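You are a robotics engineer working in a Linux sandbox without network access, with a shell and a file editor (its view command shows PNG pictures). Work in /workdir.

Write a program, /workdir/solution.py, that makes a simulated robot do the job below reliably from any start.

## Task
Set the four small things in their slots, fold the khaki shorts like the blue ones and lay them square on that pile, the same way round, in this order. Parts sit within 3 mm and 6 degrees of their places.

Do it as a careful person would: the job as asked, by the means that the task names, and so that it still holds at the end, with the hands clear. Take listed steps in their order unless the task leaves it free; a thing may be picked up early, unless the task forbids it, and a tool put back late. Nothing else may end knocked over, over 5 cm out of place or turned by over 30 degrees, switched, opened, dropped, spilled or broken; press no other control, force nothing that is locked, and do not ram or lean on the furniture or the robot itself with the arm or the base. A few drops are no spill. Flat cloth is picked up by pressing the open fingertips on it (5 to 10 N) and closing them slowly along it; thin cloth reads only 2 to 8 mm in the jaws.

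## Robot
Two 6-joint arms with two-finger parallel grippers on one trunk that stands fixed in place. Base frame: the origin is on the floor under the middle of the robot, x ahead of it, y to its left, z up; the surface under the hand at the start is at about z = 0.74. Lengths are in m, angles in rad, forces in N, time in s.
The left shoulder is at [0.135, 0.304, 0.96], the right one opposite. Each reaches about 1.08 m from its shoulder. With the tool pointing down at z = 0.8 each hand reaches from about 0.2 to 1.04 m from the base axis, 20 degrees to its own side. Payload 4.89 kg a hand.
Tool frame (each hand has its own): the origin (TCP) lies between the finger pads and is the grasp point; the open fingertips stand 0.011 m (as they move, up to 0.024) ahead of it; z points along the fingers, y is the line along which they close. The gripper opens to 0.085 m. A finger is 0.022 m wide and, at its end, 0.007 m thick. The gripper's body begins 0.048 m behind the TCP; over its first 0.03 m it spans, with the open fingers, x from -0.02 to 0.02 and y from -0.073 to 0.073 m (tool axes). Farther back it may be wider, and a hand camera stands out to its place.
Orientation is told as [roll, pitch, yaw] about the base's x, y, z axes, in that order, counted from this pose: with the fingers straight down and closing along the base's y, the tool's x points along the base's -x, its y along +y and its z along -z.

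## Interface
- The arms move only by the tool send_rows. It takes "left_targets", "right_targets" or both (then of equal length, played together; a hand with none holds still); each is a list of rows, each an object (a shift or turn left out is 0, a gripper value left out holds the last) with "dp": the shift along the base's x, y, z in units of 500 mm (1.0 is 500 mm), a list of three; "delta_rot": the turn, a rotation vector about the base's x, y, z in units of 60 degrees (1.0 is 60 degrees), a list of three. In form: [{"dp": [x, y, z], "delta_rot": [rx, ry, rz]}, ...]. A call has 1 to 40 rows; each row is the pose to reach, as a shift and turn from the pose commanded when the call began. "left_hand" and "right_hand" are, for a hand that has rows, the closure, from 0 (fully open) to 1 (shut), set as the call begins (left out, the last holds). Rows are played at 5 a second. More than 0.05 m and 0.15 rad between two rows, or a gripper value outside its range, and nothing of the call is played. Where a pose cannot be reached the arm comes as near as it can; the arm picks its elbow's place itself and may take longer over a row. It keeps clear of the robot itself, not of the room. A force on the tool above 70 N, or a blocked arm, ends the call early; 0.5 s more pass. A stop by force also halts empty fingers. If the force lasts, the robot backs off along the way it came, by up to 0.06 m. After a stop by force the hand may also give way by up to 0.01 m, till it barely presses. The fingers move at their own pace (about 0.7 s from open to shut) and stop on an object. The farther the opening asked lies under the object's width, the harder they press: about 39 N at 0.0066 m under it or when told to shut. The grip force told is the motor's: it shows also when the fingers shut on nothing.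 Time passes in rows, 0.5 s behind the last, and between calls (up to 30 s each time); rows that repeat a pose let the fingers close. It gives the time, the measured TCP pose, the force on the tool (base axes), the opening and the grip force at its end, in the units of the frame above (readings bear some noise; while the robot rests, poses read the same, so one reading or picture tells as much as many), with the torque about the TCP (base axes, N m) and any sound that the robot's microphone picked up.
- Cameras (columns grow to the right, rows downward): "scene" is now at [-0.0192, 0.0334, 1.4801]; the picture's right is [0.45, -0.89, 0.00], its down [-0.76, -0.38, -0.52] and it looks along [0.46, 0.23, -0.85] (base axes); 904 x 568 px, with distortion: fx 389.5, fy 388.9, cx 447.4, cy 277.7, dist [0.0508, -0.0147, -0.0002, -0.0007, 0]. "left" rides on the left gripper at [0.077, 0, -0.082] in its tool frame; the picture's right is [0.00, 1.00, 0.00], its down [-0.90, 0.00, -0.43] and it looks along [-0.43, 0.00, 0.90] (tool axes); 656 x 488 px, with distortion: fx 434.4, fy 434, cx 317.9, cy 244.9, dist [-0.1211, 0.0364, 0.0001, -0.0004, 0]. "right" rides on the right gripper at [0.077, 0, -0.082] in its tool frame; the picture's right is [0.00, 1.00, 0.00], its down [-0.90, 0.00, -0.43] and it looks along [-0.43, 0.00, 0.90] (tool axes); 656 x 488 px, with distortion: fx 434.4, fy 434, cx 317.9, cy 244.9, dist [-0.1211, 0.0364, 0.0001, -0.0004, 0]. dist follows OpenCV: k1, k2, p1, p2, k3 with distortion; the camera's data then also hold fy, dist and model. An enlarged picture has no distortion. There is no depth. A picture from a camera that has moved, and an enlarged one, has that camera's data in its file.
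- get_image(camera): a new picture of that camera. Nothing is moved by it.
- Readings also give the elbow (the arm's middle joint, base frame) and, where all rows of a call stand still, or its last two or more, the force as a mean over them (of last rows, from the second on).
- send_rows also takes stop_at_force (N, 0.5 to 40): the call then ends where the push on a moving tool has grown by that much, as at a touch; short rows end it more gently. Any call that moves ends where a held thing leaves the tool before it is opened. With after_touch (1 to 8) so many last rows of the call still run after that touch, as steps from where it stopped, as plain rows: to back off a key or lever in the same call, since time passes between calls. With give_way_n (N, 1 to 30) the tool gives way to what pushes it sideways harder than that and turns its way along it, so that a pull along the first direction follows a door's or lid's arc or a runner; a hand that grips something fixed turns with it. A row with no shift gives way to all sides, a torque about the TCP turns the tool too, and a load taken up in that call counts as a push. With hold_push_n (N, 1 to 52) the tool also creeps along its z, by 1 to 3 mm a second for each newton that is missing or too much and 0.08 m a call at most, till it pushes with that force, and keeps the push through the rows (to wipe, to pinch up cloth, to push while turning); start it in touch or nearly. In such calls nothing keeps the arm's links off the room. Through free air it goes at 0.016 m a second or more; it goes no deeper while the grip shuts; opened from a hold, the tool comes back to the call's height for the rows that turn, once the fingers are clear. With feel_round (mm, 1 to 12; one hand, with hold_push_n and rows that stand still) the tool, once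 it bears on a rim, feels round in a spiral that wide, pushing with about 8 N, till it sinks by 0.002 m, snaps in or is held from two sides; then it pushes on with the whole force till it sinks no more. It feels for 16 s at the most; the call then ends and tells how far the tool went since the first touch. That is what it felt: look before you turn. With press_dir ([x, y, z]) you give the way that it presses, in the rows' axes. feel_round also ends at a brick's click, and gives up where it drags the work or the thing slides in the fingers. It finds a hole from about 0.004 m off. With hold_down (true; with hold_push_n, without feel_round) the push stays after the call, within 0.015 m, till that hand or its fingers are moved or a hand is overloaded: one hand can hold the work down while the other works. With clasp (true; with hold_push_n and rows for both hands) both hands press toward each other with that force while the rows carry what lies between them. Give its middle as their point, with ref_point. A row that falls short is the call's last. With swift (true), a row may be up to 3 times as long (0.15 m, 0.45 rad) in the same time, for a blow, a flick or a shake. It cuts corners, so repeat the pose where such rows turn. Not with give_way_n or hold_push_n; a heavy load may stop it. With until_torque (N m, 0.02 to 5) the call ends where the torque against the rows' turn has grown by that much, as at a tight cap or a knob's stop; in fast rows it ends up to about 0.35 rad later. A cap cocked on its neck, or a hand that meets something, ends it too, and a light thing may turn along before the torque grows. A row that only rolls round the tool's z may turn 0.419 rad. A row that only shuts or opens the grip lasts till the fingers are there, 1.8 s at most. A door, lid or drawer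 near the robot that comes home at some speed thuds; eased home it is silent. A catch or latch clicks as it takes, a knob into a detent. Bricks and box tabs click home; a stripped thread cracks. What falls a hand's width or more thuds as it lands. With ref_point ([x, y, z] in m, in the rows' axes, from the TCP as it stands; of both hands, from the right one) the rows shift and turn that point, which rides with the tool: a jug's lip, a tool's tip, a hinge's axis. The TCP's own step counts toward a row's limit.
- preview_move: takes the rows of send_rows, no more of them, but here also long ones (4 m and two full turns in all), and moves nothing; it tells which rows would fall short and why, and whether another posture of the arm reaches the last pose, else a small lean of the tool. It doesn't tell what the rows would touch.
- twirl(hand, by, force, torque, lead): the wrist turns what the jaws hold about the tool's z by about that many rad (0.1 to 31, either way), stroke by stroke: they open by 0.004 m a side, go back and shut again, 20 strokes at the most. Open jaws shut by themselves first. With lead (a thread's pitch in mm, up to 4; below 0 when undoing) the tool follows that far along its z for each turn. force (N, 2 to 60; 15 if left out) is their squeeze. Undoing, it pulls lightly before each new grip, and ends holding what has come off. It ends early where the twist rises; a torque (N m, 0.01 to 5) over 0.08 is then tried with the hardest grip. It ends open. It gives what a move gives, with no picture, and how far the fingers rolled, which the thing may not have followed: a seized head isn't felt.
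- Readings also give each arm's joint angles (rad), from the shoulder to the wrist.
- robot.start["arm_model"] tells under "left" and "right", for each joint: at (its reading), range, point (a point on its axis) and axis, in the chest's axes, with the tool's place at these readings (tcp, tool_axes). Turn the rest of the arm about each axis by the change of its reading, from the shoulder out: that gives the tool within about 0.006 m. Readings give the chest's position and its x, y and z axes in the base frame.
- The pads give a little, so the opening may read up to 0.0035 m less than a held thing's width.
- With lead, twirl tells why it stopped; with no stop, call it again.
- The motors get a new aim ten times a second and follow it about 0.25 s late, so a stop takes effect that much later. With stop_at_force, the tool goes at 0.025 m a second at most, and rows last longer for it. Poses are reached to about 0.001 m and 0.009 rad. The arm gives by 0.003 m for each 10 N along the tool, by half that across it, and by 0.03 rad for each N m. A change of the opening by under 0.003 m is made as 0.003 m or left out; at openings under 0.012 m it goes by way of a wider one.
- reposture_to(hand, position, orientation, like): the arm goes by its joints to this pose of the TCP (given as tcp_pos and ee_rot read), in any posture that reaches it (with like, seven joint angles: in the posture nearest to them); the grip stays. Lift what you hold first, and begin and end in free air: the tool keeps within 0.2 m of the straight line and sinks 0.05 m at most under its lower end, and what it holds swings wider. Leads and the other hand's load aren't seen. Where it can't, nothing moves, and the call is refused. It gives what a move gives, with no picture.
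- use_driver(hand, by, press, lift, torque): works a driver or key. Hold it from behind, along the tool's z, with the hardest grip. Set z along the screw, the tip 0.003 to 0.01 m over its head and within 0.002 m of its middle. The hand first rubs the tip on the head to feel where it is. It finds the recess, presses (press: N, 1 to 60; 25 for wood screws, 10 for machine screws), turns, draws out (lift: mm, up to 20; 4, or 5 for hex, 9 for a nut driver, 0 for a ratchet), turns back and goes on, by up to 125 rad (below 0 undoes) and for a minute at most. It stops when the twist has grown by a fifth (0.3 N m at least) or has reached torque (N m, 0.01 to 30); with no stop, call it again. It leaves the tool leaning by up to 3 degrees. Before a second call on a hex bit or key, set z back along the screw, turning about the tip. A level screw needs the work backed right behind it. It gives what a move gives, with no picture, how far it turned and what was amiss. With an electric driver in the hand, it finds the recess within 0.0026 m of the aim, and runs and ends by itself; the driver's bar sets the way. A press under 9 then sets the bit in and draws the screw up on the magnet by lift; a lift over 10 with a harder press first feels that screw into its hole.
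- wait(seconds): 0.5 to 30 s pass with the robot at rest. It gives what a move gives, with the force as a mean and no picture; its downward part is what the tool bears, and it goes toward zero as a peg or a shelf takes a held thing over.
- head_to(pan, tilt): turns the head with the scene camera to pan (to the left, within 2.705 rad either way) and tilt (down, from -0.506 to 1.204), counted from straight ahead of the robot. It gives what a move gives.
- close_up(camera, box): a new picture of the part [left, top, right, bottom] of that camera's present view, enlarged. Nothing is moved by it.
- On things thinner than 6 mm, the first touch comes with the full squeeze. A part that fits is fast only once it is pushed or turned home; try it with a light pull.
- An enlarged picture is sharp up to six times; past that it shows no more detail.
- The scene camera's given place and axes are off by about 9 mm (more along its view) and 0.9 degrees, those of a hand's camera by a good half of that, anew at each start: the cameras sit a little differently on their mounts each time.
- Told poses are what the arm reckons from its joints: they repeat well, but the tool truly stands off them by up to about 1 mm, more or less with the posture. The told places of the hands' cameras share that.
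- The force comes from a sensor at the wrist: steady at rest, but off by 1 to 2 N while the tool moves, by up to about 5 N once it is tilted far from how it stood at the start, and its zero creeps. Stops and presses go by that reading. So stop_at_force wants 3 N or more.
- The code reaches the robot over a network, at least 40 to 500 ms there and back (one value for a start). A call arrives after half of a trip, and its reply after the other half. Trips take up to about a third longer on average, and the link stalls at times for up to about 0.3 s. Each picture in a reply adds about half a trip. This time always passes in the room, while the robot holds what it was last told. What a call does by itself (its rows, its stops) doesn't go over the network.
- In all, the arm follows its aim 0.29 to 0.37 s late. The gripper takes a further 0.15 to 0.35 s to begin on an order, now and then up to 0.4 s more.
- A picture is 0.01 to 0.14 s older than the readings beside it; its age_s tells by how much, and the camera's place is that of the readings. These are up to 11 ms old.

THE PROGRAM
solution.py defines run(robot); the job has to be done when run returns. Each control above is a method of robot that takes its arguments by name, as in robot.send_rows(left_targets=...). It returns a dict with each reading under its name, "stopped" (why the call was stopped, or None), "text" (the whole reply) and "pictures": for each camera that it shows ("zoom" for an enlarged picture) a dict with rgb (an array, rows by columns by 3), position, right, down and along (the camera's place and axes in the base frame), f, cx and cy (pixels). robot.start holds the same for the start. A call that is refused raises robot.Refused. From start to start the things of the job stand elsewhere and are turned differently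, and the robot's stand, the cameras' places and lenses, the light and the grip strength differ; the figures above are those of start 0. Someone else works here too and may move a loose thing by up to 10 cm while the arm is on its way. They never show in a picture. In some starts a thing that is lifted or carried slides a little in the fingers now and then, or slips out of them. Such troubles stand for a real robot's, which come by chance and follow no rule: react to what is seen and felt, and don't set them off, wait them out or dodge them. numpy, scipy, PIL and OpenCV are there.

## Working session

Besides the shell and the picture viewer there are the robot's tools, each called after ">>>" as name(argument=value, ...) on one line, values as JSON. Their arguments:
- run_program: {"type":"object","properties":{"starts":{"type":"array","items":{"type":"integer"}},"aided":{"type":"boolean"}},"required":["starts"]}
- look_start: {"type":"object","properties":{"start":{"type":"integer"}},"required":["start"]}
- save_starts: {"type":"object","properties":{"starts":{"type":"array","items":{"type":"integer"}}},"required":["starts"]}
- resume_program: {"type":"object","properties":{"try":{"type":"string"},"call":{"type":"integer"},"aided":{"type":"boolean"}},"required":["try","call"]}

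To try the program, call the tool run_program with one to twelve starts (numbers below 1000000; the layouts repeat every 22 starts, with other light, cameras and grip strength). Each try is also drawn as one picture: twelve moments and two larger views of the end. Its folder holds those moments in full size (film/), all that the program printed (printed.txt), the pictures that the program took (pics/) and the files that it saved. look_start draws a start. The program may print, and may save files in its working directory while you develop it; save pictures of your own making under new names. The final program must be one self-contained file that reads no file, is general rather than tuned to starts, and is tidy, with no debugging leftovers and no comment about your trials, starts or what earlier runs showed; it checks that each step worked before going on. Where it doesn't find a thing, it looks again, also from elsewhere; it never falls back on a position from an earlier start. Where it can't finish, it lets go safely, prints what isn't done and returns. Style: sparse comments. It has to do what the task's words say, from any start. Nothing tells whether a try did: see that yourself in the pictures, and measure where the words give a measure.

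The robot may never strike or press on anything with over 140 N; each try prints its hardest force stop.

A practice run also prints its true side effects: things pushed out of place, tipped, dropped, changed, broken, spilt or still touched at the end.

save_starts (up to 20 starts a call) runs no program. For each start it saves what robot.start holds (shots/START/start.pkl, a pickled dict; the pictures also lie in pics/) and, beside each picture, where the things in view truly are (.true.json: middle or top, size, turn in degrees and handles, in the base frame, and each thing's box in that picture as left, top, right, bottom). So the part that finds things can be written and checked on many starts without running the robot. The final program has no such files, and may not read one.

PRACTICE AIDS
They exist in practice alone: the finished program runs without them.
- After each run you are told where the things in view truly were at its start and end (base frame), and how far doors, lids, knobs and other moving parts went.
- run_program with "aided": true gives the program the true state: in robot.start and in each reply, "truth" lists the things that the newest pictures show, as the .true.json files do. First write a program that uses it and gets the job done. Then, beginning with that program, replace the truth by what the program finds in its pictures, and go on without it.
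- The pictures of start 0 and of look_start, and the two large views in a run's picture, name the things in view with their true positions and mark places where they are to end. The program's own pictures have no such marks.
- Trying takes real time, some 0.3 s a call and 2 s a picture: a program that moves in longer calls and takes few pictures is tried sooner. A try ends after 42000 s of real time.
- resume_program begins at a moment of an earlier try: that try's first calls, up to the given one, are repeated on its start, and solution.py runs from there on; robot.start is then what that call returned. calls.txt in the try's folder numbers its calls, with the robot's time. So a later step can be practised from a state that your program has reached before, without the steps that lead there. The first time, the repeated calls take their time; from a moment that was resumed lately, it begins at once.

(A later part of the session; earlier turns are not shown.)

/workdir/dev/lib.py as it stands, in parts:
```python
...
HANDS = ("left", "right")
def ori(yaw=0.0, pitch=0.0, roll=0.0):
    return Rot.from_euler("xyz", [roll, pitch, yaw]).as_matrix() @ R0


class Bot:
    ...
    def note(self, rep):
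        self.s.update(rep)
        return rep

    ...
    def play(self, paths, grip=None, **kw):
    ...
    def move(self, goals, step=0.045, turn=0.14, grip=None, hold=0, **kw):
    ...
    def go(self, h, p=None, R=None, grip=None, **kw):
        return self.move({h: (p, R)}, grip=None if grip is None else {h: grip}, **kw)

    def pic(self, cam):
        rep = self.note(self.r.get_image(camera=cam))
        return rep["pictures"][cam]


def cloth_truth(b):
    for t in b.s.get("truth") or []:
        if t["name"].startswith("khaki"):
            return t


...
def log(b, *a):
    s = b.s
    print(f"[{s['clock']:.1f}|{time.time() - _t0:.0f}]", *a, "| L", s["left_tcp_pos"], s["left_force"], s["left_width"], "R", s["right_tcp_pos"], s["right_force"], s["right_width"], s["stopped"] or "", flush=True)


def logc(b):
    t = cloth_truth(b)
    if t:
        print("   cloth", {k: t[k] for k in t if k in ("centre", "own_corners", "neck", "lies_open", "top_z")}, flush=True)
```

View /workdir/pics/m.png

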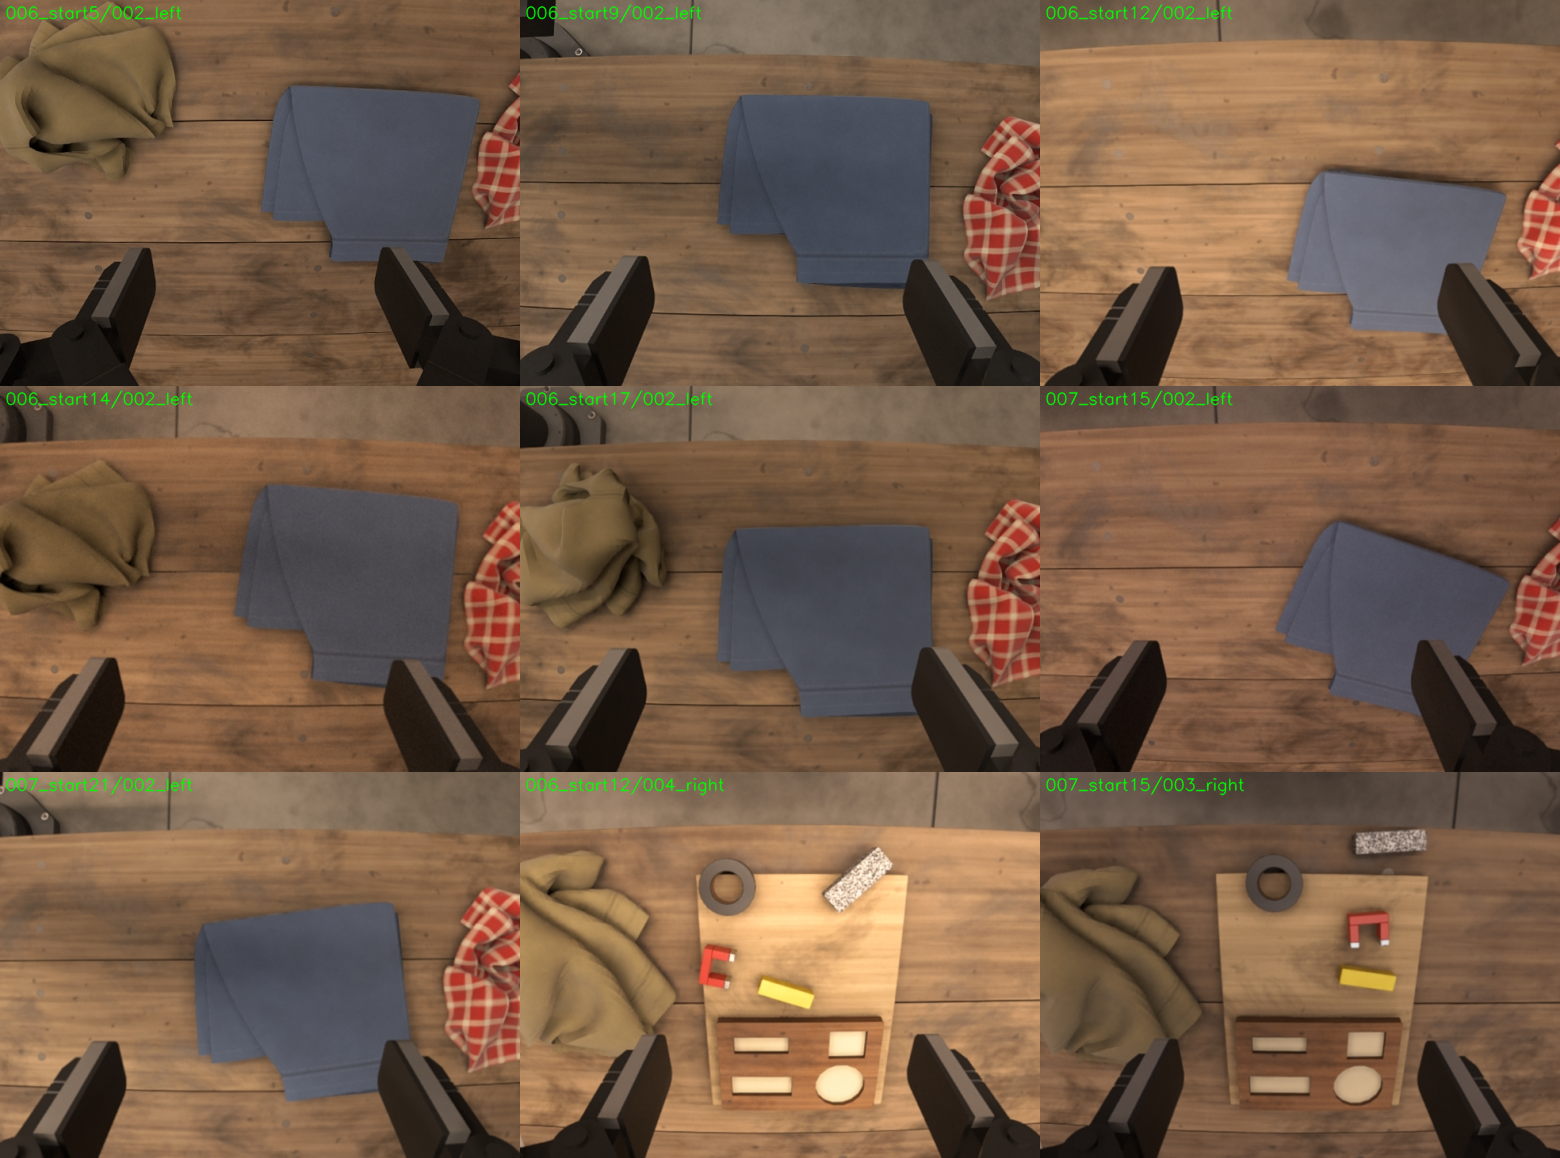

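```bash
cd /workdir; cat > dev/vis.py <<'EOF'
import json, numpy as np, cv2
def load(path):
    d = json.load(open(path[:-4] + ".json"))
    d = {k: (np.array(v) if isinstance(v, list) else v) for k, v in d.items()}
    d["rgb"] = cv2.imread(path)[:, :, ::-1].copy()
    return d
def project(p, X):
    X = np.asarray(X, float) - p["position"]
    z = X @ p["along"]; z = np.where(z < 1e-3, 1e-3, z)
    x, y = X @ p["right"] / z, X @ p["down"] / z
    d = p.get("dist")
    if d is not None:
        r2 = np.minimum(x * x + y * y, 2.5)
        k = 1 + d[0] * r2 + d[1] * r2 ** 2 + d[4] * r2 ** 3
        x, y = x * k + 2 * d[2] * x * y + d[3] * (r2 + 2 * x * x), y * k + d[2] * (r2 + 2 * y * y) + 2 * d[3] * x * y
    return np.stack([p["f"] * x + p["cx"], p.get("fy", p["f"]) * y + p["cy"]], -1)
def ortho(p, x0, x1, y0, y1, z, res=0.001):
    xs = np.arange(x1, x0, -res); ys = np.arange(y1, y0, -res)
    X = np.stack(np.broadcast_arrays(xs[:, None], ys[None, :], z), -1)
    uv = project(p, X).astype(np.float32)
    return cv2.remap(p["rgb"], uv[..., 0], uv[..., 1], cv2.INTER_LINEAR)
def grid(im, x1, y1, res, step=0.05):
    im = im.copy()
    for k in range(int(im.shape[0] * res / step) + 1):
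        r = int(round(k * step / res)); cv2.line(im, (0, r), (8, r), (0, 255, 0)); cv2.putText(im, f"{x1 - k * step:.2f}", (10, r + 4), 0, 0.4, (0, 255, 0))
    for k in range(int(im.shape[1] * res / step) + 1):
        c = int(round(k * step / res)); cv2.line(im, (c, 0), (c, 8), (0, 255, 0)); cv2.putText(im, f"{y1 - k * step:.2f}", (c - 14, 20), 0, 0.4, (0, 255, 0))
    return im
EOF
python3 -c "
import sys; sys.path.insert(0,'dev')
from vis import *
import glob
p=load(glob.glob('runs/006_start9/pics/00[1-9]_left.png')[0])
im=ortho(p,0.408-0.2,0.408+0.2,0.981-0.2,0.981+0.2,0.770,0.0005)
im=np.clip(im*1.8,0,255).astype(np.uint8)
cv2.imwrite('pics/m.png',grid(im,0.2,0.2,0.0005)[:,:,::-1])
"
```

```text
(no output)
```

View /workdir/pics/m.png

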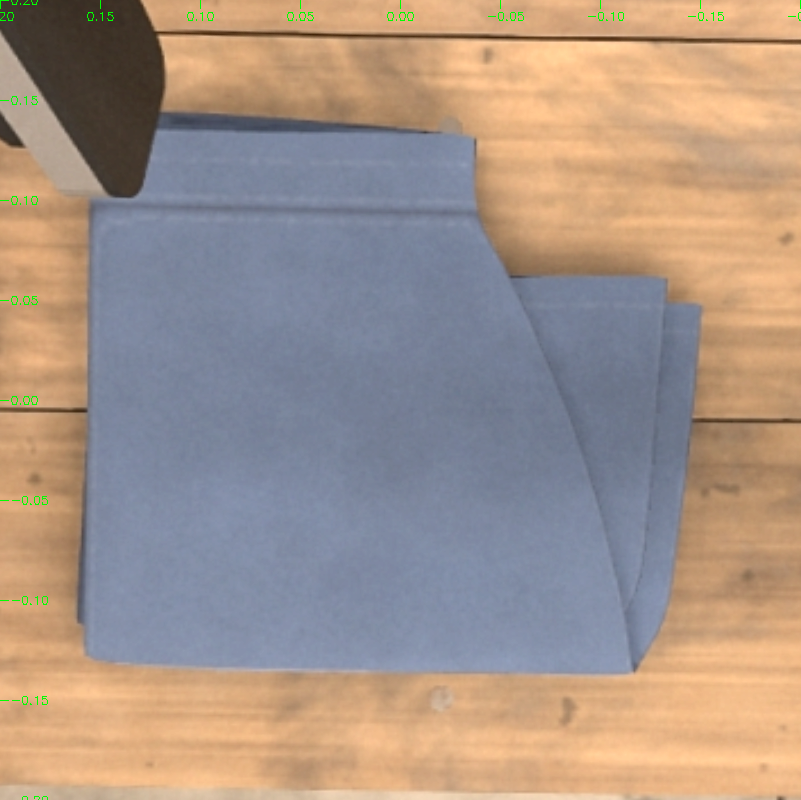

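```bash
cd /workdir; cat > solution.py <<'EOF'
import sys, os, time, json
sys.path.insert(0, "/workdir/dev")
from lib import *

SG = {"left": 1, "right": -1}
OTHER = {"left": "right", "right": "left"}
# start: (first grip z, bite above tip, second target: low / hem / diag / side, pinch force)
VAR = {0: (0.80, 0.025, "hem", 6), 22: (0.82, 0.02, "diag", 8), 44: (0.835, 0.03, "side", 6), 66: (0.80, 0.015, "low", 10),
       88: (0.78, 0.025, "diag", 5), 110: (0.82, 0.035, "hem", 8), 9: (0.80, 0.025, "diag", 6), 31: (0.82, 0.02, "side", 8),
       53: (0.835, 0.025, "hem", 6), 6: (0.80, 0.025, "low", 7), 28: (0.82, 0.025, "diag", 7), 50: (0.835, 0.02, "side", 7)}
FAST = dict(step=0.1, turn=0.3, swift=True)


def corners(b, cam="scene"):
    b.pic(cam)
    t = cloth_truth(b)
    if t is None and cam != "scene":
        return corners(b)
    logc(b)
    return np.array(t["own_corners"]), t


def level(h, p, roll=0.0, tilt=1.57):
    return (np.array(p, float), aim(-SG[h] * 0.7, tilt, SG[h] * roll))


def take(b, h, c, bite):
    R = level(h, c)[1]
    p = c + [0, 0, bite]
    b.go(h, p - 0.09 * R[:, 2], R, **FAST)
    b.pic(h)
    b.go(h, p + 0.003 * R[:, 2], R)
    b.go(h, grip=1); log(b, "took")
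    b.pic(h)


def run(robot):
    start = int(os.getcwd().split("start")[-1])
    gz, bite, second, press = VAR[start]
    b = Bot(robot)
    t = cloth_truth(b)
    c = np.array(t["centre"])
    bx, by, _ = [t for t in robot.start["truth"] if t["name"] == "small board"][0]["centre"]
    A = "left" if c[1] > 0.2 else "right"
    B = OTHER[A]
    b.note(robot.head_to(pan=0.0, tilt=0.35))
    b.move({A: ([c[0], c[1] - 0.02 * SG[A], 0.92], ori(0)), B: level(B, [0.5, 0.3 * SG[B], 1.1])}); log(b, "above")
    b.go(A, [c[0], c[1] - 0.02 * SG[A], gz])
    b.go(A, grip=1); log(b, "shut")
    b.go(A, [c[0] + 0.05, c[1] - 0.05 * SG[A], 1.15], **FAST)
    b.go(A, *level(A, [0.58, 0.0, 1.45], 0, 0.8), step=0.07, turn=0.2, swift=True); log(b, "hang1")
    C, t = corners(b)
    i = int(C[:, 2].argmin())
    if C[i, 2] < 1.0:
        b.go(A, *level(A, [0.58, 0.0, min(1.7, 1.45 + 1.0 - C[i, 2])], 0, 1.4)); C, t = corners(b)
    print("first corner", i)
    take(b, B, C[i], bite)
    pa, pb = b.pos[A].copy(), b.pos[B].copy()
    d = min(0.4, 0.9 * np.linalg.norm(pa - pb))
    m0, m1 = (pa + pb) / 2, np.array([0.58, 0.03 * SG[A], 1.42])
    Ra, Rb0, Rb1 = b.rot[A], b.rot[B], level(B, pb, 1.57)[1]
    rv = Rot.from_matrix(Rb1 @ Rb0.T).as_rotvec()
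    n = 12
    P = {A: [], B: []}
    for k in range(1, n + 1):
        s = k / n
        dd = np.linalg.norm(pa - pb) * (1 - s) + d * s
        v = dd / 2 * np.array([0, SG[A] * np.sin(2.3 * s), np.cos(2.3 * s)])
        m = m0 + (m1 - m0) * s
        P[A].append((m + v, Ra)); P[B].append((m - v, Rot.from_rotvec(rv * s).as_matrix() @ Rb0))
    b.play(P, swift=True); log(b, "swapped")
    corners(b)
    b.go(A, grip=0)
    b.move({A: (b.pos[A] + [-0.05, 0.15 * SG[A], 0.02], None), B: level(B, [0.58, 0.03 * SG[B], 1.72], 1.57)}, step=0.06, swift=True); log(b, "released")
    corners(b)
    b.go(A, *level(A, [0.47, 0.25 * SG[A], 1.05]), **FAST); log(b, "hang2")
    C, t = corners(b)
    b.pic(A)
    i = int(np.linalg.norm(C - b.pos[B], axis=1).argmin())
    j = {"low": int(C[:, 2].argmin()), "hem": [1, 0, 3, 2][i], "diag": (i + 2) % 4, "side": 3 - i}[second]
    print("held", i, "second corner", j)
    take(b, A, C[j], bite if j == C[:, 2].argmin() else 0.015)
    L = np.linalg.norm(b.pos[A] - b.pos[B]) - 0.01
    pa, pb = b.pos[A].copy(), b.pos[B].copy()
    m0, m1 = (pa + pb) / 2, np.array([0.6, 0.1, 1.3])
    R0_ = {h: b.rot[h] for h in HANDS}
    R1_ = {h: aim(0, 0.9, SG[h] * 1.57) for h in HANDS}
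    n = 12
    P = {A: [], B: []}
    for k in range(1, n + 1):
        s = k / n
        v = (L - 0.04 * np.sin(np.pi * s)) / 2 * np.array([0, SG[A] * np.sin(1.57 * s), -np.cos(1.57 * s)]) + (1 - s) * ((pa - pb) / 2 - [0, 0, -L / 2])
        m = m0 + (m1 - m0) * s
        for h, sg in ((A, 1), (B, -1)):
            P[h].append((m + sg * v, Rot.from_rotvec(Rot.from_matrix(R1_[h] @ R0_[h].T).as_rotvec() * s).as_matrix() @ R0_[h]))
    b.play(P, swift=True); log(b, "spread", L)
    corners(b)
    yc = by + 0.42
    def both(x, z, tilt, **kw):
        b.move({h: ([x, yc + SG[h] * L / 2, z], aim(0, tilt, SG[h] * 1.57)) for h in HANDS}, **kw)
    both(0.8, 1.25, 0.9, step=0.06, swift=True); log(b, "far")
    b.note(robot.head_to(pan=0.4, tilt=0.75))
    C, t = corners(b)
    drop = 1.25 - C[:, 2].min()
    both(0.8, 0.74 + drop - 0.03, 0.7)
    both(0.8 - drop - 0.04, 0.80, 0.0); log(b, "laid")
    b.move({h: (None, None) for h in HANDS}, grip={h: 0.5 for h in HANDS})
    b.move({"left": ([0.55, yc + 0.1, 1.25], ori(0, 0.3)), "right": ([0.45, 0.0, 1.15], ori(0.8))}, grip={h: 0 for h in HANDS}, **FAST); log(b, "clear")
    C, t = corners(b, "left")
    b.pic("scene")
    k = int(C[:, 0].argmax())
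    c = np.array(t["centre"])
    u = (c - C[k])[:2]; u /= np.linalg.norm(u)
    p = C[k][:2] + 0.045 * u
    yaw = (np.arctan2(u[1], u[0]) + np.pi / 2) % np.pi - np.pi / 2
    w = 0.3 if start % 44 == 0 else 0.5 if start % 2 else 0.0
    b.go("left", [*p, 0.785], ori(yaw), grip=w, **FAST)
    b.go("left", [*p, 0.745], stop_at_force=4); log(b, "touch", k, w)
    b.pic("left")
    b.go("left", hold=3, hold_push_n=press); log(b, "press")
    b.go("left", grip=1, hold=5, hold_push_n=press); log(b, "pinch")
    b.pic("left")
    b.go("left", [*p, 0.95]); log(b, "lift")
    corners(b, "left")
    b.pic("scene")
EOF
```

```text
(no output)
```

>>> run_program(starts=[0,22,44,66,88,110,9,31,53,6,28,50], aided=true)

```text
start 0: the program ran to its end; ended at 75 s after 45 calls; force stops 0; side effects: shorts is still touched; picture: runs/008_start0/film.png
truly, at the start (base frame, m): sorting magnet middle [0.279, -0.094, 0.757], turned -13.0 degrees; yellow chalk middle [0.361, 0.138, 0.761], turned 65.0 degrees; insulating tape middle [0.283, -0.015, 0.761], turned -90.0 degrees; rubbing stone middle [0.353, -0.047, 0.762], turned 94.0 degrees; khaki work shorts middle [0.359, 0.504, 0.775], its own corners (two of the hem, then the upper outer ends) [[0.407, 0.49, 0.741], [0.4, 0.611, 0.741], [0.291, 0.62, 0.744], [0.267, 0.472, 0.743]], the middle of its top edge [0.338, 0.576, 0.741], 17% lying open; slotted caddy middle [0.473, 0.03, 0.759], turned -90.0 degrees; small board middle [0.395, 0.03, 0.746], turned -90.0 degrees
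truly, at the end (base frame, m): sorting magnet middle [0.279, -0.094, 0.757], turned -13.0 degrees; yellow chalk middle [0.353, 0.146, 0.759], turned 52.0 degrees; insulating tape middle [0.283, -0.015, 0.761], turned -90.0 degrees; rubbing stone middle [0.353, -0.047, 0.762], turned 94.0 degrees; khaki work shorts middle [0.525, 0.422, 0.789], its own corners (two of the hem, then the upper outer ends) [[0.443, 0.163, 0.752], [0.394, 0.733, 0.774], [0.617, 0.56, 0.742], [0.63, 0.252, 0.857]], the middle of its top edge [0.595, 0.371, 0.772], 40% lying open; slotted caddy middle [0.473, 0.03, 0.759], turned -90.0 degrees; small board middle [0.395, 0.03, 0.746], turned -90.0 degrees
4] hang2 | L [0.47, 0.2502, 1.0502] [5.0, 3.6, 3.6] 0.0852 R [0.5804, -0.0302, 1.7193] [1.3, 1.7, -0.3] 0.0031 
   cloth {'centre': [0.582, 0.021, 1.338], 'top_z': 1.731, 'own_corners': [[0.605, -0.045, 1.731], [0.633, 0.048, 1.042], [0.508, 0.069, 1.079], [0.679, 0.0, 1.29]], 'lies_open': 0.11, 'neck': [0.538, -0.043, 1.199]}
held 0 second corner 1
[42.1|1718] took | L [0.6357, 0.0461, 1.0667] [5.0, 3.3, 3.8] 0.0029 R [0.5798, -0.0306, 1.7195] [1.3, 0.8, -0.6] 0.0031 
[45.9|1803] spread 0.6497392257282105 | L [0.5999, 0.4248, 1.2999] [1.6, -0.6, 1.3] 0.0031 R [0.5999, -0.2248, 1.301] [0.1, 3.7, -0.9] 0.0031 
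   cloth {'centre': [0.6, 0.105, 1.111], 'top_z': 1.311, 'own_corners': [[0.614, -0.253, 1.303], [0.617, 0.455, 1.292], [0.564, 0.302, 0.904], [0.591, -0.051, 0.89]], 'lies_open': 0.18, 'neck': [0.597, 0.124, 0.896]}
[48.5|1874] far | L [0.7991, 0.774, 1.2518] [0.9, -1.2, 3.1] 0.0029 R [0.7984, 0.1252, 1.2512] [0.1, 2.7, -0.9] 0.0031 
   cloth {'centre': [0.794, 0.454, 1.06], 'top_z': 1.26, 'own_corners': [[0.813, 0.097, 1.253], [0.817, 0.805, 1.241], [0.761, 0.651, 0.853], [0.766, 0.298, 0.84]], 'lies_open': 0.19, 'neck': [0.794, 0.474, 0.845]}
[55.8|2072] laid | L [0.3499, 0.7745, 0.8015] [2.4, -0.9, 4.0] 0.0041 R [0.3497, 0.1251, 0.802] [1.1, 0.4, 2.7] 0.0031 
[59.9|2175] clear | L [0.5497, 0.55, 1.2492] [-0.5, -0.5, -1.1] 0.0852 R [0.45, -0.0002, 1.15] [-0.4, 0.0, -0.2] 0.0847 
   cloth {'centre': [0.49, 0.453, 0.749], 'top_z': 0.811, 'own_corners': [[0.354, 0.106, 0.79], [0.352, 0.787, 0.807], [0.597, 0.652, 0.741], [0.602, 0.29, 0.741]], 'lies_open': 0.61, 'neck': [0.609, 0.461, 0.742]}
[64.9|2223] touch 3 0.3 | L [0.5767, 0.3271, 0.7633] [-0.1, 0.0, 3.0] 0.0595 R [0.45, -0.0003, 1.1499] [-0.4, 0.2, -0.1] 0.0847 stopped in row 1 (left hand): the force on the tool changed by as much as was asked; the commanded pose now lies on the row's line, as far along as the tool got
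[67.0|2269] press | L [0.577, 0.3272, 0.7629] [-0.8, -0.2, 4.9] 0.0595 R [0.4499, -0.0003, 1.1499] [-0.3, 0.2, -0.2] 0.0847 
[71.4|2388] pinch | L [0.5764, 0.3273, 0.7681] [0.1, 0.2, 5.8] 0.0036 R [0.4499, -0.0004, 1.1499] [-0.2, 0.2, -0.1] 0.0847 
[73.7|2434] lift | L [0.5755, 0.3272, 0.9522] [-0.2, -0.1, -2.2] 0.0031 R [0.45, -0.0002, 1.1498] [0.1, 0.2, 0.0] 0.0847 
   cloth {'centre': [0.524, 0.422, 0.789], 'top_z': 0.944, 'own_corners': [[0.443, 0.163, 0.752], [0.394, 0.733, 0.774], [0.617, 0.56, 0.742], [0.628, 0.25, 0.858]], 'lies_open': 0.4, 'neck': [0.596, 0.371, 0.772]}

start 22: the program ran to its end; ended at 75 s after 45 calls; force stops 0; side effects: shorts is still touched; picture: runs/008_start22/film.png
truly, at the start (base frame, m): sorting magnet middle [0.279, -0.094, 0.757], turned -13.0 degrees; yellow chalk middle [0.361, 0.138, 0.761], turned 65.0 degrees; insulating tape middle [0.283, -0.015, 0.761], turned -90.0 degrees; rubbing stone middle [0.353, -0.047, 0.762], turned 94.0 degrees; khaki work shorts middle [0.359, 0.504, 0.775], its own corners (two of the hem, then the upper outer ends) [[0.407, 0.49, 0.741], [0.4, 0.611, 0.741], [0.291, 0.62, 0.744], [0.267, 0.472, 0.743]], the middle of its top edge [0.338, 0.576, 0.741], 17% lying open; slotted caddy middle [0.473, 0.03, 0.759], turned -90.0 degrees; small board middle [0.395, 0.03, 0.746], turned -90.0 degrees
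truly, at the end (base frame, m): sorting magnet middle [0.279, -0.094, 0.757], turned -13.0 degrees; yellow chalk middle [0.361, 0.138, 0.761], turned 65.0 degrees; insulating tape middle [0.283, -0.015, 0.761], turned -90.0 degrees; rubbing stone middle [0.353, -0.047, 0.762], turned 94.0 degrees; khaki work shorts middle [0.447, 0.486, 0.772], its own corners (two of the hem, then the upper outer ends) [[0.281, 0.13, 0.759], [0.714, 0.556, 0.96], [0.402, 0.754, 0.797], [0.493, 0.518, 0.742]], the middle of its top edge [0.395, 0.647, 0.742], 51% lying open; slotted caddy middle [0.473, 0.03, 0.759], turned -90.0 degrees; small board middle [0.395, 0.03, 0.746], turned -90.0 degrees
, 1.0503] [5.0, -0.8, -0.8] 0.0851 R [0.5804, -0.0298, 1.7194] [0.7, 1.8, -4.2] 0.0024 
   cloth {'centre': [0.567, -0.03, 1.318], 'top_z': 1.722, 'own_corners': [[0.575, -0.051, 1.721], [0.642, -0.044, 1.029], [0.531, -0.012, 1.056], [0.52, 0.007, 1.257]], 'lies_open': 0.1, 'neck': [0.517, -0.129, 1.181]}
held 0 second corner 2
[44.6|1533] took | L [0.5331, -0.0139, 1.0708] [4.4, -1.5, -1.5] 0.0032 R [0.5802, -0.0303, 1.7194] [0.7, 1.7, -4.4] 0.0024 
[48.1|1616] spread 0.6408791453690044 | L [0.6002, 0.4199, 1.2991] [1.8, -0.7, -3.3] 0.0032 R [0.5998, -0.2202, 1.3012] [0.4, 1.5, -2.6] 0.0024 
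   cloth {'centre': [0.608, 0.144, 1.151], 'top_z': 1.323, 'own_corners': [[0.587, -0.233, 1.312], [0.651, 0.239, 0.841], [0.619, 0.432, 1.28], [0.569, 0.172, 1.041]], 'lies_open': 0.22, 'neck': [0.613, 0.304, 1.171]}
[50.8|1673] far | L [0.8, 0.7707, 1.2489] [2.0, 0.3, -3.6] 0.0032 R [0.8002, 0.1306, 1.2496] [0.2, 2.1, -2.3] 0.0024 
   cloth {'centre': [0.801, 0.494, 1.101], 'top_z': 1.272, 'own_corners': [[0.788, 0.117, 1.261], [0.813, 0.589, 0.79], [0.819, 0.782, 1.23], [0.772, 0.522, 0.99]], 'lies_open': 0.16, 'neck': [0.813, 0.654, 1.121]}
[57.5|1858] laid | L [0.2997, 0.7702, 0.7998] [1.1, -0.3, -0.3] 0.0032 R [0.3, 0.1299, 0.8008] [-0.5, 1.1, -0.3] 0.0024 
[61.2|1941] clear | L [0.5497, 0.5493, 1.2493] [0.1, -0.3, 0.3] 0.0851 R [0.4496, -0.0005, 1.1495] [0.0, -0.5, -0.6] 0.0848 
   cloth {'centre': [0.415, 0.489, 0.749], 'top_z': 0.781, 'own_corners': [[0.283, 0.123, 0.763], [0.733, 0.576, 0.756], [0.308, 0.781, 0.777], [0.493, 0.518, 0.741]], 'lies_open': 0.61, 'neck': [0.388, 0.647, 0.742]}
[66.0|1986] touch 1 0.0 | L [0.6897, 0.5644, 0.7534] [-0.3, 0.9, 3.3] 0.0851 R [0.4497, -0.0004, 1.1496] [-0.5, -0.7, -0.6] 0.0848 stopped in row 1 (left hand): the force on the tool changed by as much as was asked; the commanded pose now lies on the row's line, as far along as the tool got
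[67.9|2027] press | L [0.6897, 0.5644, 0.7531] [-1.2, 0.4, 7.2] 0.0856 R [0.4495, -0.0006, 1.1497] [-1.0, -0.6, -0.6] 0.0848 
[72.3|2163] pinch | L [0.6901, 0.5646, 0.7662] [0.6, 1.3, 7.8] 0.0083 R [0.4495, -0.0006, 1.1497] [-0.9, -0.4, -0.5] 0.0848 
[74.4|2219] lift | L [0.6887, 0.5639, 0.9457] [-0.6, 0.3, -1.5] 0.008 R [0.4497, -0.0004, 1.1496] [-0.6, -0.5, -0.6] 0.0848 
   cloth {'centre': [0.447, 0.486, 0.772], 'top_z': 0.966, 'own_corners': [[0.281, 0.13, 0.759], [0.714, 0.556, 0.96], [0.402, 0.754, 0.797], [0.493, 0.518, 0.742]], 'lies_open': 0.52, 'neck': [0.395, 0.647, 0.742]}

start 44: the program ran to its end; ended at 75 s after 45 calls; force stops 0; side effects: shorts is still touched; picture: runs/008_start44/film.png
truly, at the start (base frame, m): sorting magnet middle [0.279, -0.094, 0.757], turned -13.0 degrees; yellow chalk middle [0.361, 0.138, 0.761], turned 65.0 degrees; insulating tape middle [0.283, -0.015, 0.761], turned -90.0 degrees; rubbing stone middle [0.353, -0.047, 0.762], turned 94.0 degrees; khaki work shorts middle [0.359, 0.504, 0.775], its own corners (two of the hem, then the upper outer ends) [[0.407, 0.49, 0.741], [0.4, 0.611, 0.741], [0.291, 0.62, 0.744], [0.267, 0.472, 0.743]], the middle of its top edge [0.338, 0.576, 0.741], 17% lying open; slotted caddy middle [0.473, 0.03, 0.759], turned -90.0 degrees; small board middle [0.395, 0.03, 0.746], turned -90.0 degrees; folded work shorts middle [0.44, 0.884, 0.764], turned -86.0 degrees
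truly, at the end (base frame, m): sorting magnet middle [0.279, -0.094, 0.757], turned -13.0 degrees; yellow chalk middle [0.361, 0.138, 0.761], turned 65.0 degrees; insulating tape middle [0.283, -0.015, 0.761], turned -90.0 degrees; rubbing stone middle [0.353, -0.047, 0.762], turned 94.0 degrees; khaki work shorts middle [0.537, 0.533, 0.775], its own corners (two of the hem, then the upper outer ends) [[0.362, 0.202, 0.743], [0.755, 0.66, 0.952], [0.56, 0.722, 0.742], [0.598, 0.55, 0.742]], the middle of its top edge [0.699, 0.594, 0.747], 49% lying open; slotted caddy middle [0.473, 0.03, 0.759], turned -90.0 degrees; small board middle [0.395, 0.03, 0.746], turned -90.0 degrees; folded work shorts middle [0.44, 0.884, 0.764], turned -86.0 degrees; folded work shorts middle [0.433, 0.884, 0.748], turned -89.0 degrees
0.4695, 0.2497, 1.0499] [0.0, -0.5, 0.6] 0.0848 R [0.5799, -0.0297, 1.7193] [0.3, 3.5, -5.1] 0.0032 
   cloth {'centre': [0.555, -0.014, 1.335], 'top_z': 1.723, 'own_corners': [[0.597, -0.055, 1.719], [0.589, -0.034, 1.037], [0.481, 0.048, 1.079], [0.575, -0.143, 1.293]], 'lies_open': 0.12, 'neck': [0.526, -0.057, 1.198]}
held 0 second corner 3
[40.4|1307] took | L [0.5773, -0.145, 1.3082] [0.1, 0.3, 0.9] 0.0024 R [0.5795, -0.0302, 1.7194] [0.3, 3.0, -4.4] 0.0028 
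[44.0|1421] spread 0.4177415139014963 | L [0.5992, 0.3089, 1.2999] [-0.9, -2.1, 0.0] 0.0024 R [0.5992, -0.1087, 1.3] [0.8, 1.2, -1.6] 0.0028 
   cloth {'centre': [0.607, 0.196, 1.137], 'top_z': 1.316, 'own_corners': [[0.597, -0.138, 1.3], [0.688, 0.301, 0.919], [0.591, 0.379, 1.114], [0.556, 0.223, 1.04]], 'lies_open': 0.21, 'neck': [0.618, 0.276, 0.955]}
[46.9|1492] far | L [0.7995, 0.6587, 1.2501] [-1.1, -3.5, 0.0] 0.0024 R [0.7733, 0.1961, 1.2557] [1.1, 2.7, -1.8] 0.0028 
   cloth {'centre': [0.808, 0.52, 1.1], 'top_z': 1.273, 'own_corners': [[0.772, 0.166, 1.256], [0.914, 0.617, 0.873], [0.809, 0.718, 1.059], [0.757, 0.548, 1.0]], 'lies_open': 0.23, 'neck': [0.835, 0.591, 0.918]}
[54.0|1668] laid | L [0.3829, 0.659, 0.8002] [0.6, -0.8, -0.3] 0.0024 R [0.3836, 0.241, 0.8003] [-0.4, -0.5, 0.1] 0.0028 
[57.9|1741] clear | L [0.5498, 0.5487, 1.2505] [-0.5, -0.4, -1.1] 0.0852 R [0.4504, -0.0005, 1.1499] [0.0, -0.1, -0.1] 0.0852 
   cloth {'centre': [0.524, 0.532, 0.755], 'top_z': 0.797, 'own_corners': [[0.362, 0.202, 0.743], [0.76, 0.683, 0.756], [0.545, 0.721, 0.741], [0.597, 0.55, 0.742]], 'lies_open': 0.53, 'neck': [0.689, 0.597, 0.744]}
[62.9|1798] touch 1 0.3 | L [0.7217, 0.6586, 0.7614] [-1.0, -0.8, 1.8] 0.0596 R [0.4502, -0.0002, 1.1495] [-0.6, 0.1, 0.0] 0.0852 stopped in row 1 (left hand): the force on the tool changed by as much as was asked; the commanded pose now lies on the row's line, as far along as the tool got
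[64.9|1844] press | L [0.7218, 0.6587, 0.7608] [-1.9, -1.0, 5.6] 0.06 R [0.4501, -0.0003, 1.1496] [-0.7, 0.1, 0.1] 0.0852 
[71.8|2049] pinch | L [0.722, 0.659, 0.766] [-2.1, 0.7, 5.9] 0.0044 R [0.45, -0.0004, 1.1498] [-0.5, 0.1, 0.1] 0.0852 
[74.0|2098] lift | L [0.7221, 0.6592, 0.9514] [-1.0, -0.3, -1.9] 0.0044 R [0.4504, -0.0001, 1.1496] [-0.2, 0.2, 0.0] 0.0852 
   cloth {'centre': [0.537, 0.533, 0.775], 'top_z': 0.959, 'own_corners': [[0.362, 0.202, 0.743], [0.755, 0.66, 0.952], [0.56, 0.722, 0.742], [0.598, 0.55, 0.742]], 'lies_open': 0.49, 'neck': [0.699, 0.594, 0.747]}

start 66: the program ran to its end; ended at 79 s after 45 calls; force stops 0; side effects: shorts is still touched; picture: runs/008_start66/film.png
truly, at the start (base frame, m): sorting magnet middle [0.279, -0.094, 0.757], turned -13.0 degrees; yellow chalk middle [0.361, 0.138, 0.761], turned 65.0 degrees; insulating tape middle [0.283, -0.015, 0.761], turned -90.0 degrees; rubbing stone middle [0.353, -0.047, 0.762], turned 94.0 degrees; khaki work shorts middle [0.359, 0.504, 0.775], its own corners (two of the hem, then the upper outer ends) [[0.407, 0.49, 0.741], [0.4, 0.611, 0.741], [0.291, 0.62, 0.744], [0.267, 0.472, 0.743]], the middle of its top edge [0.338, 0.576, 0.741], 17% lying open; slotted caddy middle [0.473, 0.03, 0.759], turned -90.0 degrees; small board middle [0.395, 0.03, 0.746], turned -90.0 degrees
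truly, at the end (base frame, m): sorting magnet middle [0.279, -0.094, 0.757], turned -13.0 degrees; yellow chalk middle [0.375, 0.151, 0.758], turned 41.0 degrees; insulating tape middle [0.283, -0.015, 0.761], turned -90.0 degrees; rubbing stone middle [0.353, -0.047, 0.762], turned 94.0 degrees; khaki work shorts middle [0.54, 0.429, 0.782], its own corners (two of the hem, then the upper outer ends) [[0.367, 0.173, 0.773], [0.348, 0.741, 0.787], [0.739, 0.54, 0.748], [0.707, 0.29, 0.949]], the middle of its top edge [0.705, 0.379, 0.819], 51% lying open; slotted caddy middle [0.473, 0.03, 0.759], turned -90.0 degrees; small board middle [0.395, 0.03, 0.746], turned -90.0 degrees
L [0.4691, 0.2494, 1.05] [-0.2, 0.3, 2.1] 0.0851 R [0.5796, -0.0302, 1.7204] [-2.6, -1.6, -0.1] 0.0023 
   cloth {'centre': [0.582, -0.002, 1.326], 'top_z': 1.73, 'own_corners': [[0.6, -0.042, 1.727], [0.6, 0.02, 1.024], [0.519, -0.049, 1.065], [0.663, 0.077, 1.282]], 'lies_open': 0.09, 'neck': [0.62, -0.055, 1.193]}
held 0 second corner 1
[41.4|1869] took | L [0.6024, 0.0177, 1.0392] [-0.1, 1.1, 1.6] 0.0019 R [0.5792, -0.03, 1.7196] [-2.4, -2.0, -0.4] 0.0023 
[45.4|1985] spread 0.6730605899767753 | L [0.6005, 0.4362, 1.2998] [0.4, -2.1, -1.0] 0.0019 R [0.5995, -0.2364, 1.3007] [-2.3, 1.9, 0.6] 0.0023 
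   cloth {'centre': [0.6, 0.104, 1.103], 'top_z': 1.313, 'own_corners': [[0.611, -0.257, 1.302], [0.597, 0.453, 1.302], [0.582, 0.291, 0.887], [0.594, -0.046, 0.88]], 'lies_open': 0.18, 'neck': [0.611, 0.122, 0.889]}
[48.3|2050] far | L [0.7989, 0.7861, 1.2503] [0.2, -2.0, -0.7] 0.0019 R [0.7989, 0.1148, 1.2509] [-2.7, 1.7, 0.8] 0.0023 
   cloth {'centre': [0.795, 0.453, 1.053], 'top_z': 1.263, 'own_corners': [[0.811, 0.092, 1.251], [0.797, 0.804, 1.252], [0.759, 0.638, 0.837], [0.773, 0.304, 0.83]], 'lies_open': 0.2, 'neck': [0.806, 0.471, 0.838]}
[55.7|2213] laid | L [0.3399, 0.7859, 0.7998] [0.9, -1.1, 0.2] 0.0019 R [0.3392, 0.1127, 0.8012] [0.2, -0.1, 0.7] 0.0023 
[60.3|2326] clear | L [0.5503, 0.5492, 1.25] [-0.3, 0.6, -0.5] 0.0847 R [0.4499, -0.0005, 1.15] [0.1, -1.0, -0.4] 0.0851 
   cloth {'centre': [0.497, 0.452, 0.748], 'top_z': 0.799, 'own_corners': [[0.325, 0.108, 0.791], [0.311, 0.78, 0.798], [0.707, 0.649, 0.747], [0.712, 0.289, 0.756]], 'lies_open': 0.7, 'neck': [0.711, 0.465, 0.743]}
[66.1|2371] touch 3 0.0 | L [0.6763, 0.316, 0.7543] [0.0, 0.2, 1.6] 0.0851 R [0.4499, -0.0004, 1.15] [-0.2, -1.3, -0.2] 0.0851 stopped in row 1 (left hand): the force on the tool changed by as much as was asked; the commanded pose now lies on the row's line, as far along as the tool got
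[68.4|2420] press | L [0.6765, 0.3161, 0.7531] [-0.3, 0.9, 9.7] 0.0855 R [0.4497, -0.0005, 1.1501] [-0.2, -1.3, -0.2] 0.0851 
[75.4|2583] pinch | L [0.6769, 0.3164, 0.7668] [0.8, 1.2, 10.1] 0.0065 R [0.4497, -0.0004, 1.1501] [-0.3, -1.6, 0.0] 0.0851 
[77.9|2632] lift | L [0.6747, 0.3164, 0.9468] [-0.5, 0.5, -1.4] 0.0049 R [0.4499, -0.0003, 1.15] [-0.5, -0.4, 0.3] 0.0851 
   cloth {'centre': [0.54, 0.429, 0.782], 'top_z': 0.958, 'own_corners': [[0.367, 0.174, 0.773], [0.348, 0.741, 0.787], [0.739, 0.54, 0.748], [0.707, 0.29, 0.95]], 'lies_open': 0.51, 'neck': [0.705, 0.379, 0.82]}

start 88: the program ran to its end; ended at 68 s after 45 calls; force stops 0; side effects: shorts is still touched; picture: runs/008_start88/film.png
truly, at the start (base frame, m): sorting magnet middle [0.279, -0.094, 0.757], turned -13.0 degrees; yellow chalk middle [0.361, 0.138, 0.761], turned 65.0 degrees; insulating tape middle [0.283, -0.015, 0.761], turned -90.0 degrees; rubbing stone middle [0.353, -0.047, 0.762], turned 94.0 degrees; khaki work shorts middle [0.359, 0.504, 0.775], its own corners (two of the hem, then the upper outer ends) [[0.407, 0.49, 0.741], [0.4, 0.611, 0.741], [0.291, 0.62, 0.744], [0.267, 0.472, 0.743]], the middle of its top edge [0.338, 0.576, 0.741], 17% lying open; slotted caddy middle [0.473, 0.03, 0.759], turned -90.0 degrees; small board middle [0.395, 0.03, 0.746], turned -90.0 degrees
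truly, at the end (base frame, m): sorting magnet middle [0.279, -0.094, 0.757], turned -13.0 degrees; yellow chalk middle [0.361, 0.148, 0.758], turned 41.0 degrees; insulating tape middle [0.283, -0.015, 0.761], turned -90.0 degrees; rubbing stone middle [0.353, -0.047, 0.762], turned 94.0 degrees; khaki work shorts middle [0.541, 0.448, 0.781], its own corners (two of the hem, then the upper outer ends) [[0.43, 0.148, 0.754], [0.414, 0.744, 0.798], [0.72, 0.585, 0.75], [0.71, 0.325, 0.937]], the middle of its top edge [0.701, 0.418, 0.825], 50% lying open; slotted caddy middle [0.473, 0.03, 0.759], turned -90.0 degrees; small board middle [0.395, 0.03, 0.746], turned -90.0 degrees
2 | L [0.4699, 0.2498, 1.05] [1.8, -2.6, -0.8] 0.0851 R [0.5798, -0.03, 1.7201] [-0.5, -1.7, -0.1] 0.0028 
   cloth {'centre': [0.553, -0.043, 1.322], 'top_z': 1.721, 'own_corners': [[0.589, -0.039, 1.719], [0.519, -0.006, 1.029], [0.565, -0.096, 1.064], [0.472, -0.039, 1.264]], 'lies_open': 0.1, 'neck': [0.601, -0.142, 1.182]}
held 0 second corner 2
[39.4|1735] took | L [0.5676, -0.0974, 1.0786] [1.9, -2.2, -0.7] 0.0024 R [0.5801, -0.0305, 1.7202] [-0.5, -1.8, -0.4] 0.0028 
[42.7|1840] spread 0.6347172535466677 | L [0.5997, 0.4176, 1.2991] [2.1, -4.1, -2.4] 0.0024 R [0.5998, -0.217, 1.3011] [0.5, 0.5, -1.1] 0.0028 
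   cloth {'centre': [0.591, 0.127, 1.119], 'top_z': 1.315, 'own_corners': [[0.599, -0.23, 1.3], [0.641, 0.452, 1.285], [0.577, 0.339, 0.926], [0.563, -0.012, 0.893]], 'lies_open': 0.18, 'neck': [0.617, 0.156, 0.907]}
[45.0|1912] far | L [0.7994, 0.7677, 1.2495] [2.3, -4.1, -3.6] 0.0024 R [0.7995, 0.1327, 1.251] [0.0, 0.4, -1.1] 0.0028 
   cloth {'centre': [0.79, 0.477, 1.069], 'top_z': 1.265, 'own_corners': [[0.8, 0.12, 1.25], [0.841, 0.802, 1.235], [0.775, 0.689, 0.876], [0.758, 0.335, 0.843]], 'lies_open': 0.19, 'neck': [0.8, 0.504, 0.855]}
[51.3|2062] laid | L [0.3532, 0.768, 0.8013] [5.0, -1.3, 5.2] 0.0024 R [0.3527, 0.1327, 0.8014] [0.8, 0.8, -0.4] 0.0028 
[55.9|2184] clear | L [0.5495, 0.5497, 1.2493] [0.7, 0.5, -0.3] 0.0851 R [0.4499, -0.0, 1.15] [-0.2, 0.0, -0.3] 0.0851 
   cloth {'centre': [0.492, 0.475, 0.747], 'top_z': 0.799, 'own_corners': [[0.316, 0.15, 0.792], [0.361, 0.807, 0.787], [0.678, 0.693, 0.748], [0.709, 0.32, 0.754]], 'lies_open': 0.69, 'neck': [0.702, 0.502, 0.743]}
[60.1|2224] touch 3 0.3 | L [0.6728, 0.3463, 0.7625] [0.2, -1.1, 1.9] 0.0592 R [0.4496, -0.0001, 1.1501] [-0.1, -0.4, 0.0] 0.0851 stopped in row 1 (left hand): the force on the tool changed by as much as was asked; the commanded pose now lies on the row's line, as far along as the tool got
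[61.7|2263] press | L [0.6728, 0.3464, 0.762] [-0.2, -1.0, 4.3] 0.0595 R [0.4495, -0.0001, 1.1501] [-0.1, -0.1, 0.0] 0.0851 
[65.7|2356] pinch | L [0.6728, 0.3466, 0.7672] [1.1, -0.6, 4.9] 0.0038 R [0.4495, -0.0001, 1.1501] [-0.1, 0.1, -0.1] 0.0851 
[67.5|2398] lift | L [0.6721, 0.3464, 0.9526] [0.5, -0.4, -2.2] 0.0038 R [0.4496, -0.0, 1.15] [0.0, 0.1, 0.2] 0.0851 
   cloth {'centre': [0.541, 0.448, 0.781], 'top_z': 0.953, 'own_corners': [[0.43, 0.148, 0.755], [0.414, 0.744, 0.798], [0.72, 0.585, 0.75], [0.71, 0.325, 0.937]], 'lies_open': 0.5, 'neck': [0.7, 0.417, 0.824]}

start 110: the program ran to its end; ended at 68 s after 45 calls; force stops 0; side effects: shorts is still touched; picture: runs/008_start110/film.png
truly, at the start (base frame, m): sorting magnet middle [0.279, -0.094, 0.757], turned -13.0 degrees; yellow chalk middle [0.361, 0.138, 0.761], turned 65.0 degrees; insulating tape middle [0.283, -0.015, 0.761], turned -90.0 degrees; rubbing stone middle [0.353, -0.047, 0.762], turned 94.0 degrees; khaki work shorts middle [0.359, 0.504, 0.775], its own corners (two of the hem, then the upper outer ends) [[0.407, 0.49, 0.741], [0.4, 0.611, 0.741], [0.291, 0.62, 0.744], [0.267, 0.472, 0.743]], the middle of its top edge [0.338, 0.576, 0.741], 17% lying open; slotted caddy middle [0.473, 0.03, 0.759], turned -90.0 degrees; small board middle [0.395, 0.03, 0.746], turned -90.0 degrees
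truly, at the end (base frame, m): sorting magnet middle [0.279, -0.094, 0.757], turned -13.0 degrees; insulating tape middle [0.283, -0.015, 0.761], turned -90.0 degrees; rubbing stone middle [0.353, -0.047, 0.762], turned 94.0 degrees; khaki work shorts middle [0.59, 0.1, 0.806], its own corners (two of the hem, then the upper outer ends) [[0.282, 0.157, 0.784], [0.767, -0.007, 0.741], [0.766, 0.015, 0.953], [0.635, 0.128, 0.815]], the middle of its top edge [0.674, 0.054, 0.919], 31% lying open; slotted caddy middle [0.473, 0.03, 0.759], turned -90.0 degrees; small board middle [0.395, 0.03, 0.746], turned -90.0 degrees
g2 | L [0.4698, 0.2498, 1.0505] [0.7, 3.3, 1.8] 0.0851 R [0.5801, -0.0299, 1.7193] [-0.2, 2.1, 1.2] 0.0045 
   cloth {'centre': [0.596, 0.008, 1.36], 'top_z': 1.721, 'own_corners': [[0.624, -0.059, 1.688], [0.579, 0.075, 1.069], [0.628, -0.027, 1.107], [0.589, -0.018, 1.335]], 'lies_open': 0.1, 'neck': [0.705, -0.004, 1.24]}
held 0 second corner 1
[35.6|1237] took | L [0.581, 0.0726, 1.1044] [1.0, 2.9, 1.9] 0.0 R [0.5797, -0.0301, 1.7194] [-0.9, 1.7, 1.8] 0.0045 
[38.9|1327] spread 0.6145666474905451 | L [0.5998, 0.4072, 1.2999] [-0.2, 2.1, -0.2] 0.0 R [0.5997, -0.2078, 1.2996] [0.9, 1.1, 1.5] 0.0035 
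   cloth {'centre': [0.599, -0.186, 0.939], 'top_z': 1.306, 'own_corners': [[0.618, -0.261, 1.271], [0.615, -0.145, 0.741], [0.562, -0.267, 0.744], [0.578, -0.203, 0.899]], 'lies_open': 0.11, 'neck': [0.689, -0.226, 0.801]}
[42.0|1399] far | L [0.8001, 0.7555, 1.2517] [0.4, 2.8, -0.1] 0.0 R [0.7995, 0.1417, 1.2512] [-0.8, 0.8, 0.7] 0.0035 
   cloth {'centre': [0.774, 0.11, 0.901], 'top_z': 1.258, 'own_corners': [[0.818, 0.087, 1.223], [0.714, 0.031, 0.741], [0.774, -0.037, 0.748], [0.781, 0.119, 0.85]], 'lies_open': 0.16, 'neck': [0.877, 0.117, 0.752]}
[50.3|1607] laid | L [0.2509, 0.7574, 0.8008] [0.2, -0.6, -0.4] 0.0 R [0.2512, 0.1427, 0.8004] [1.7, 0.0, 0.8] 0.0032 
[54.0|1683] clear | L [0.5495, 0.5496, 1.2508] [0.4, -0.9, 0.2] 0.0851 R [0.4499, -0.0006, 1.15] [0.2, 0.0, 0.2] 0.0851 
   cloth {'centre': [0.565, 0.123, 0.761], 'top_z': 0.797, 'own_corners': [[0.259, 0.106, 0.787], [0.702, 0.046, 0.741], [0.771, 0.015, 0.753], [0.629, 0.15, 0.764]], 'lies_open': 0.34, 'neck': [0.716, 0.052, 0.768]}
[58.9|1744] touch 2 0.0 | L [0.7309, 0.0359, 0.7554] [0.7, -0.5, 3.1] 0.0851 R [0.4498, -0.0002, 1.1498] [0.2, -0.3, 0.5] 0.0851 stopped in row 1 (left hand): the force on the tool changed by as much as was asked; the commanded pose now lies on the row's line, as far along as the tool got
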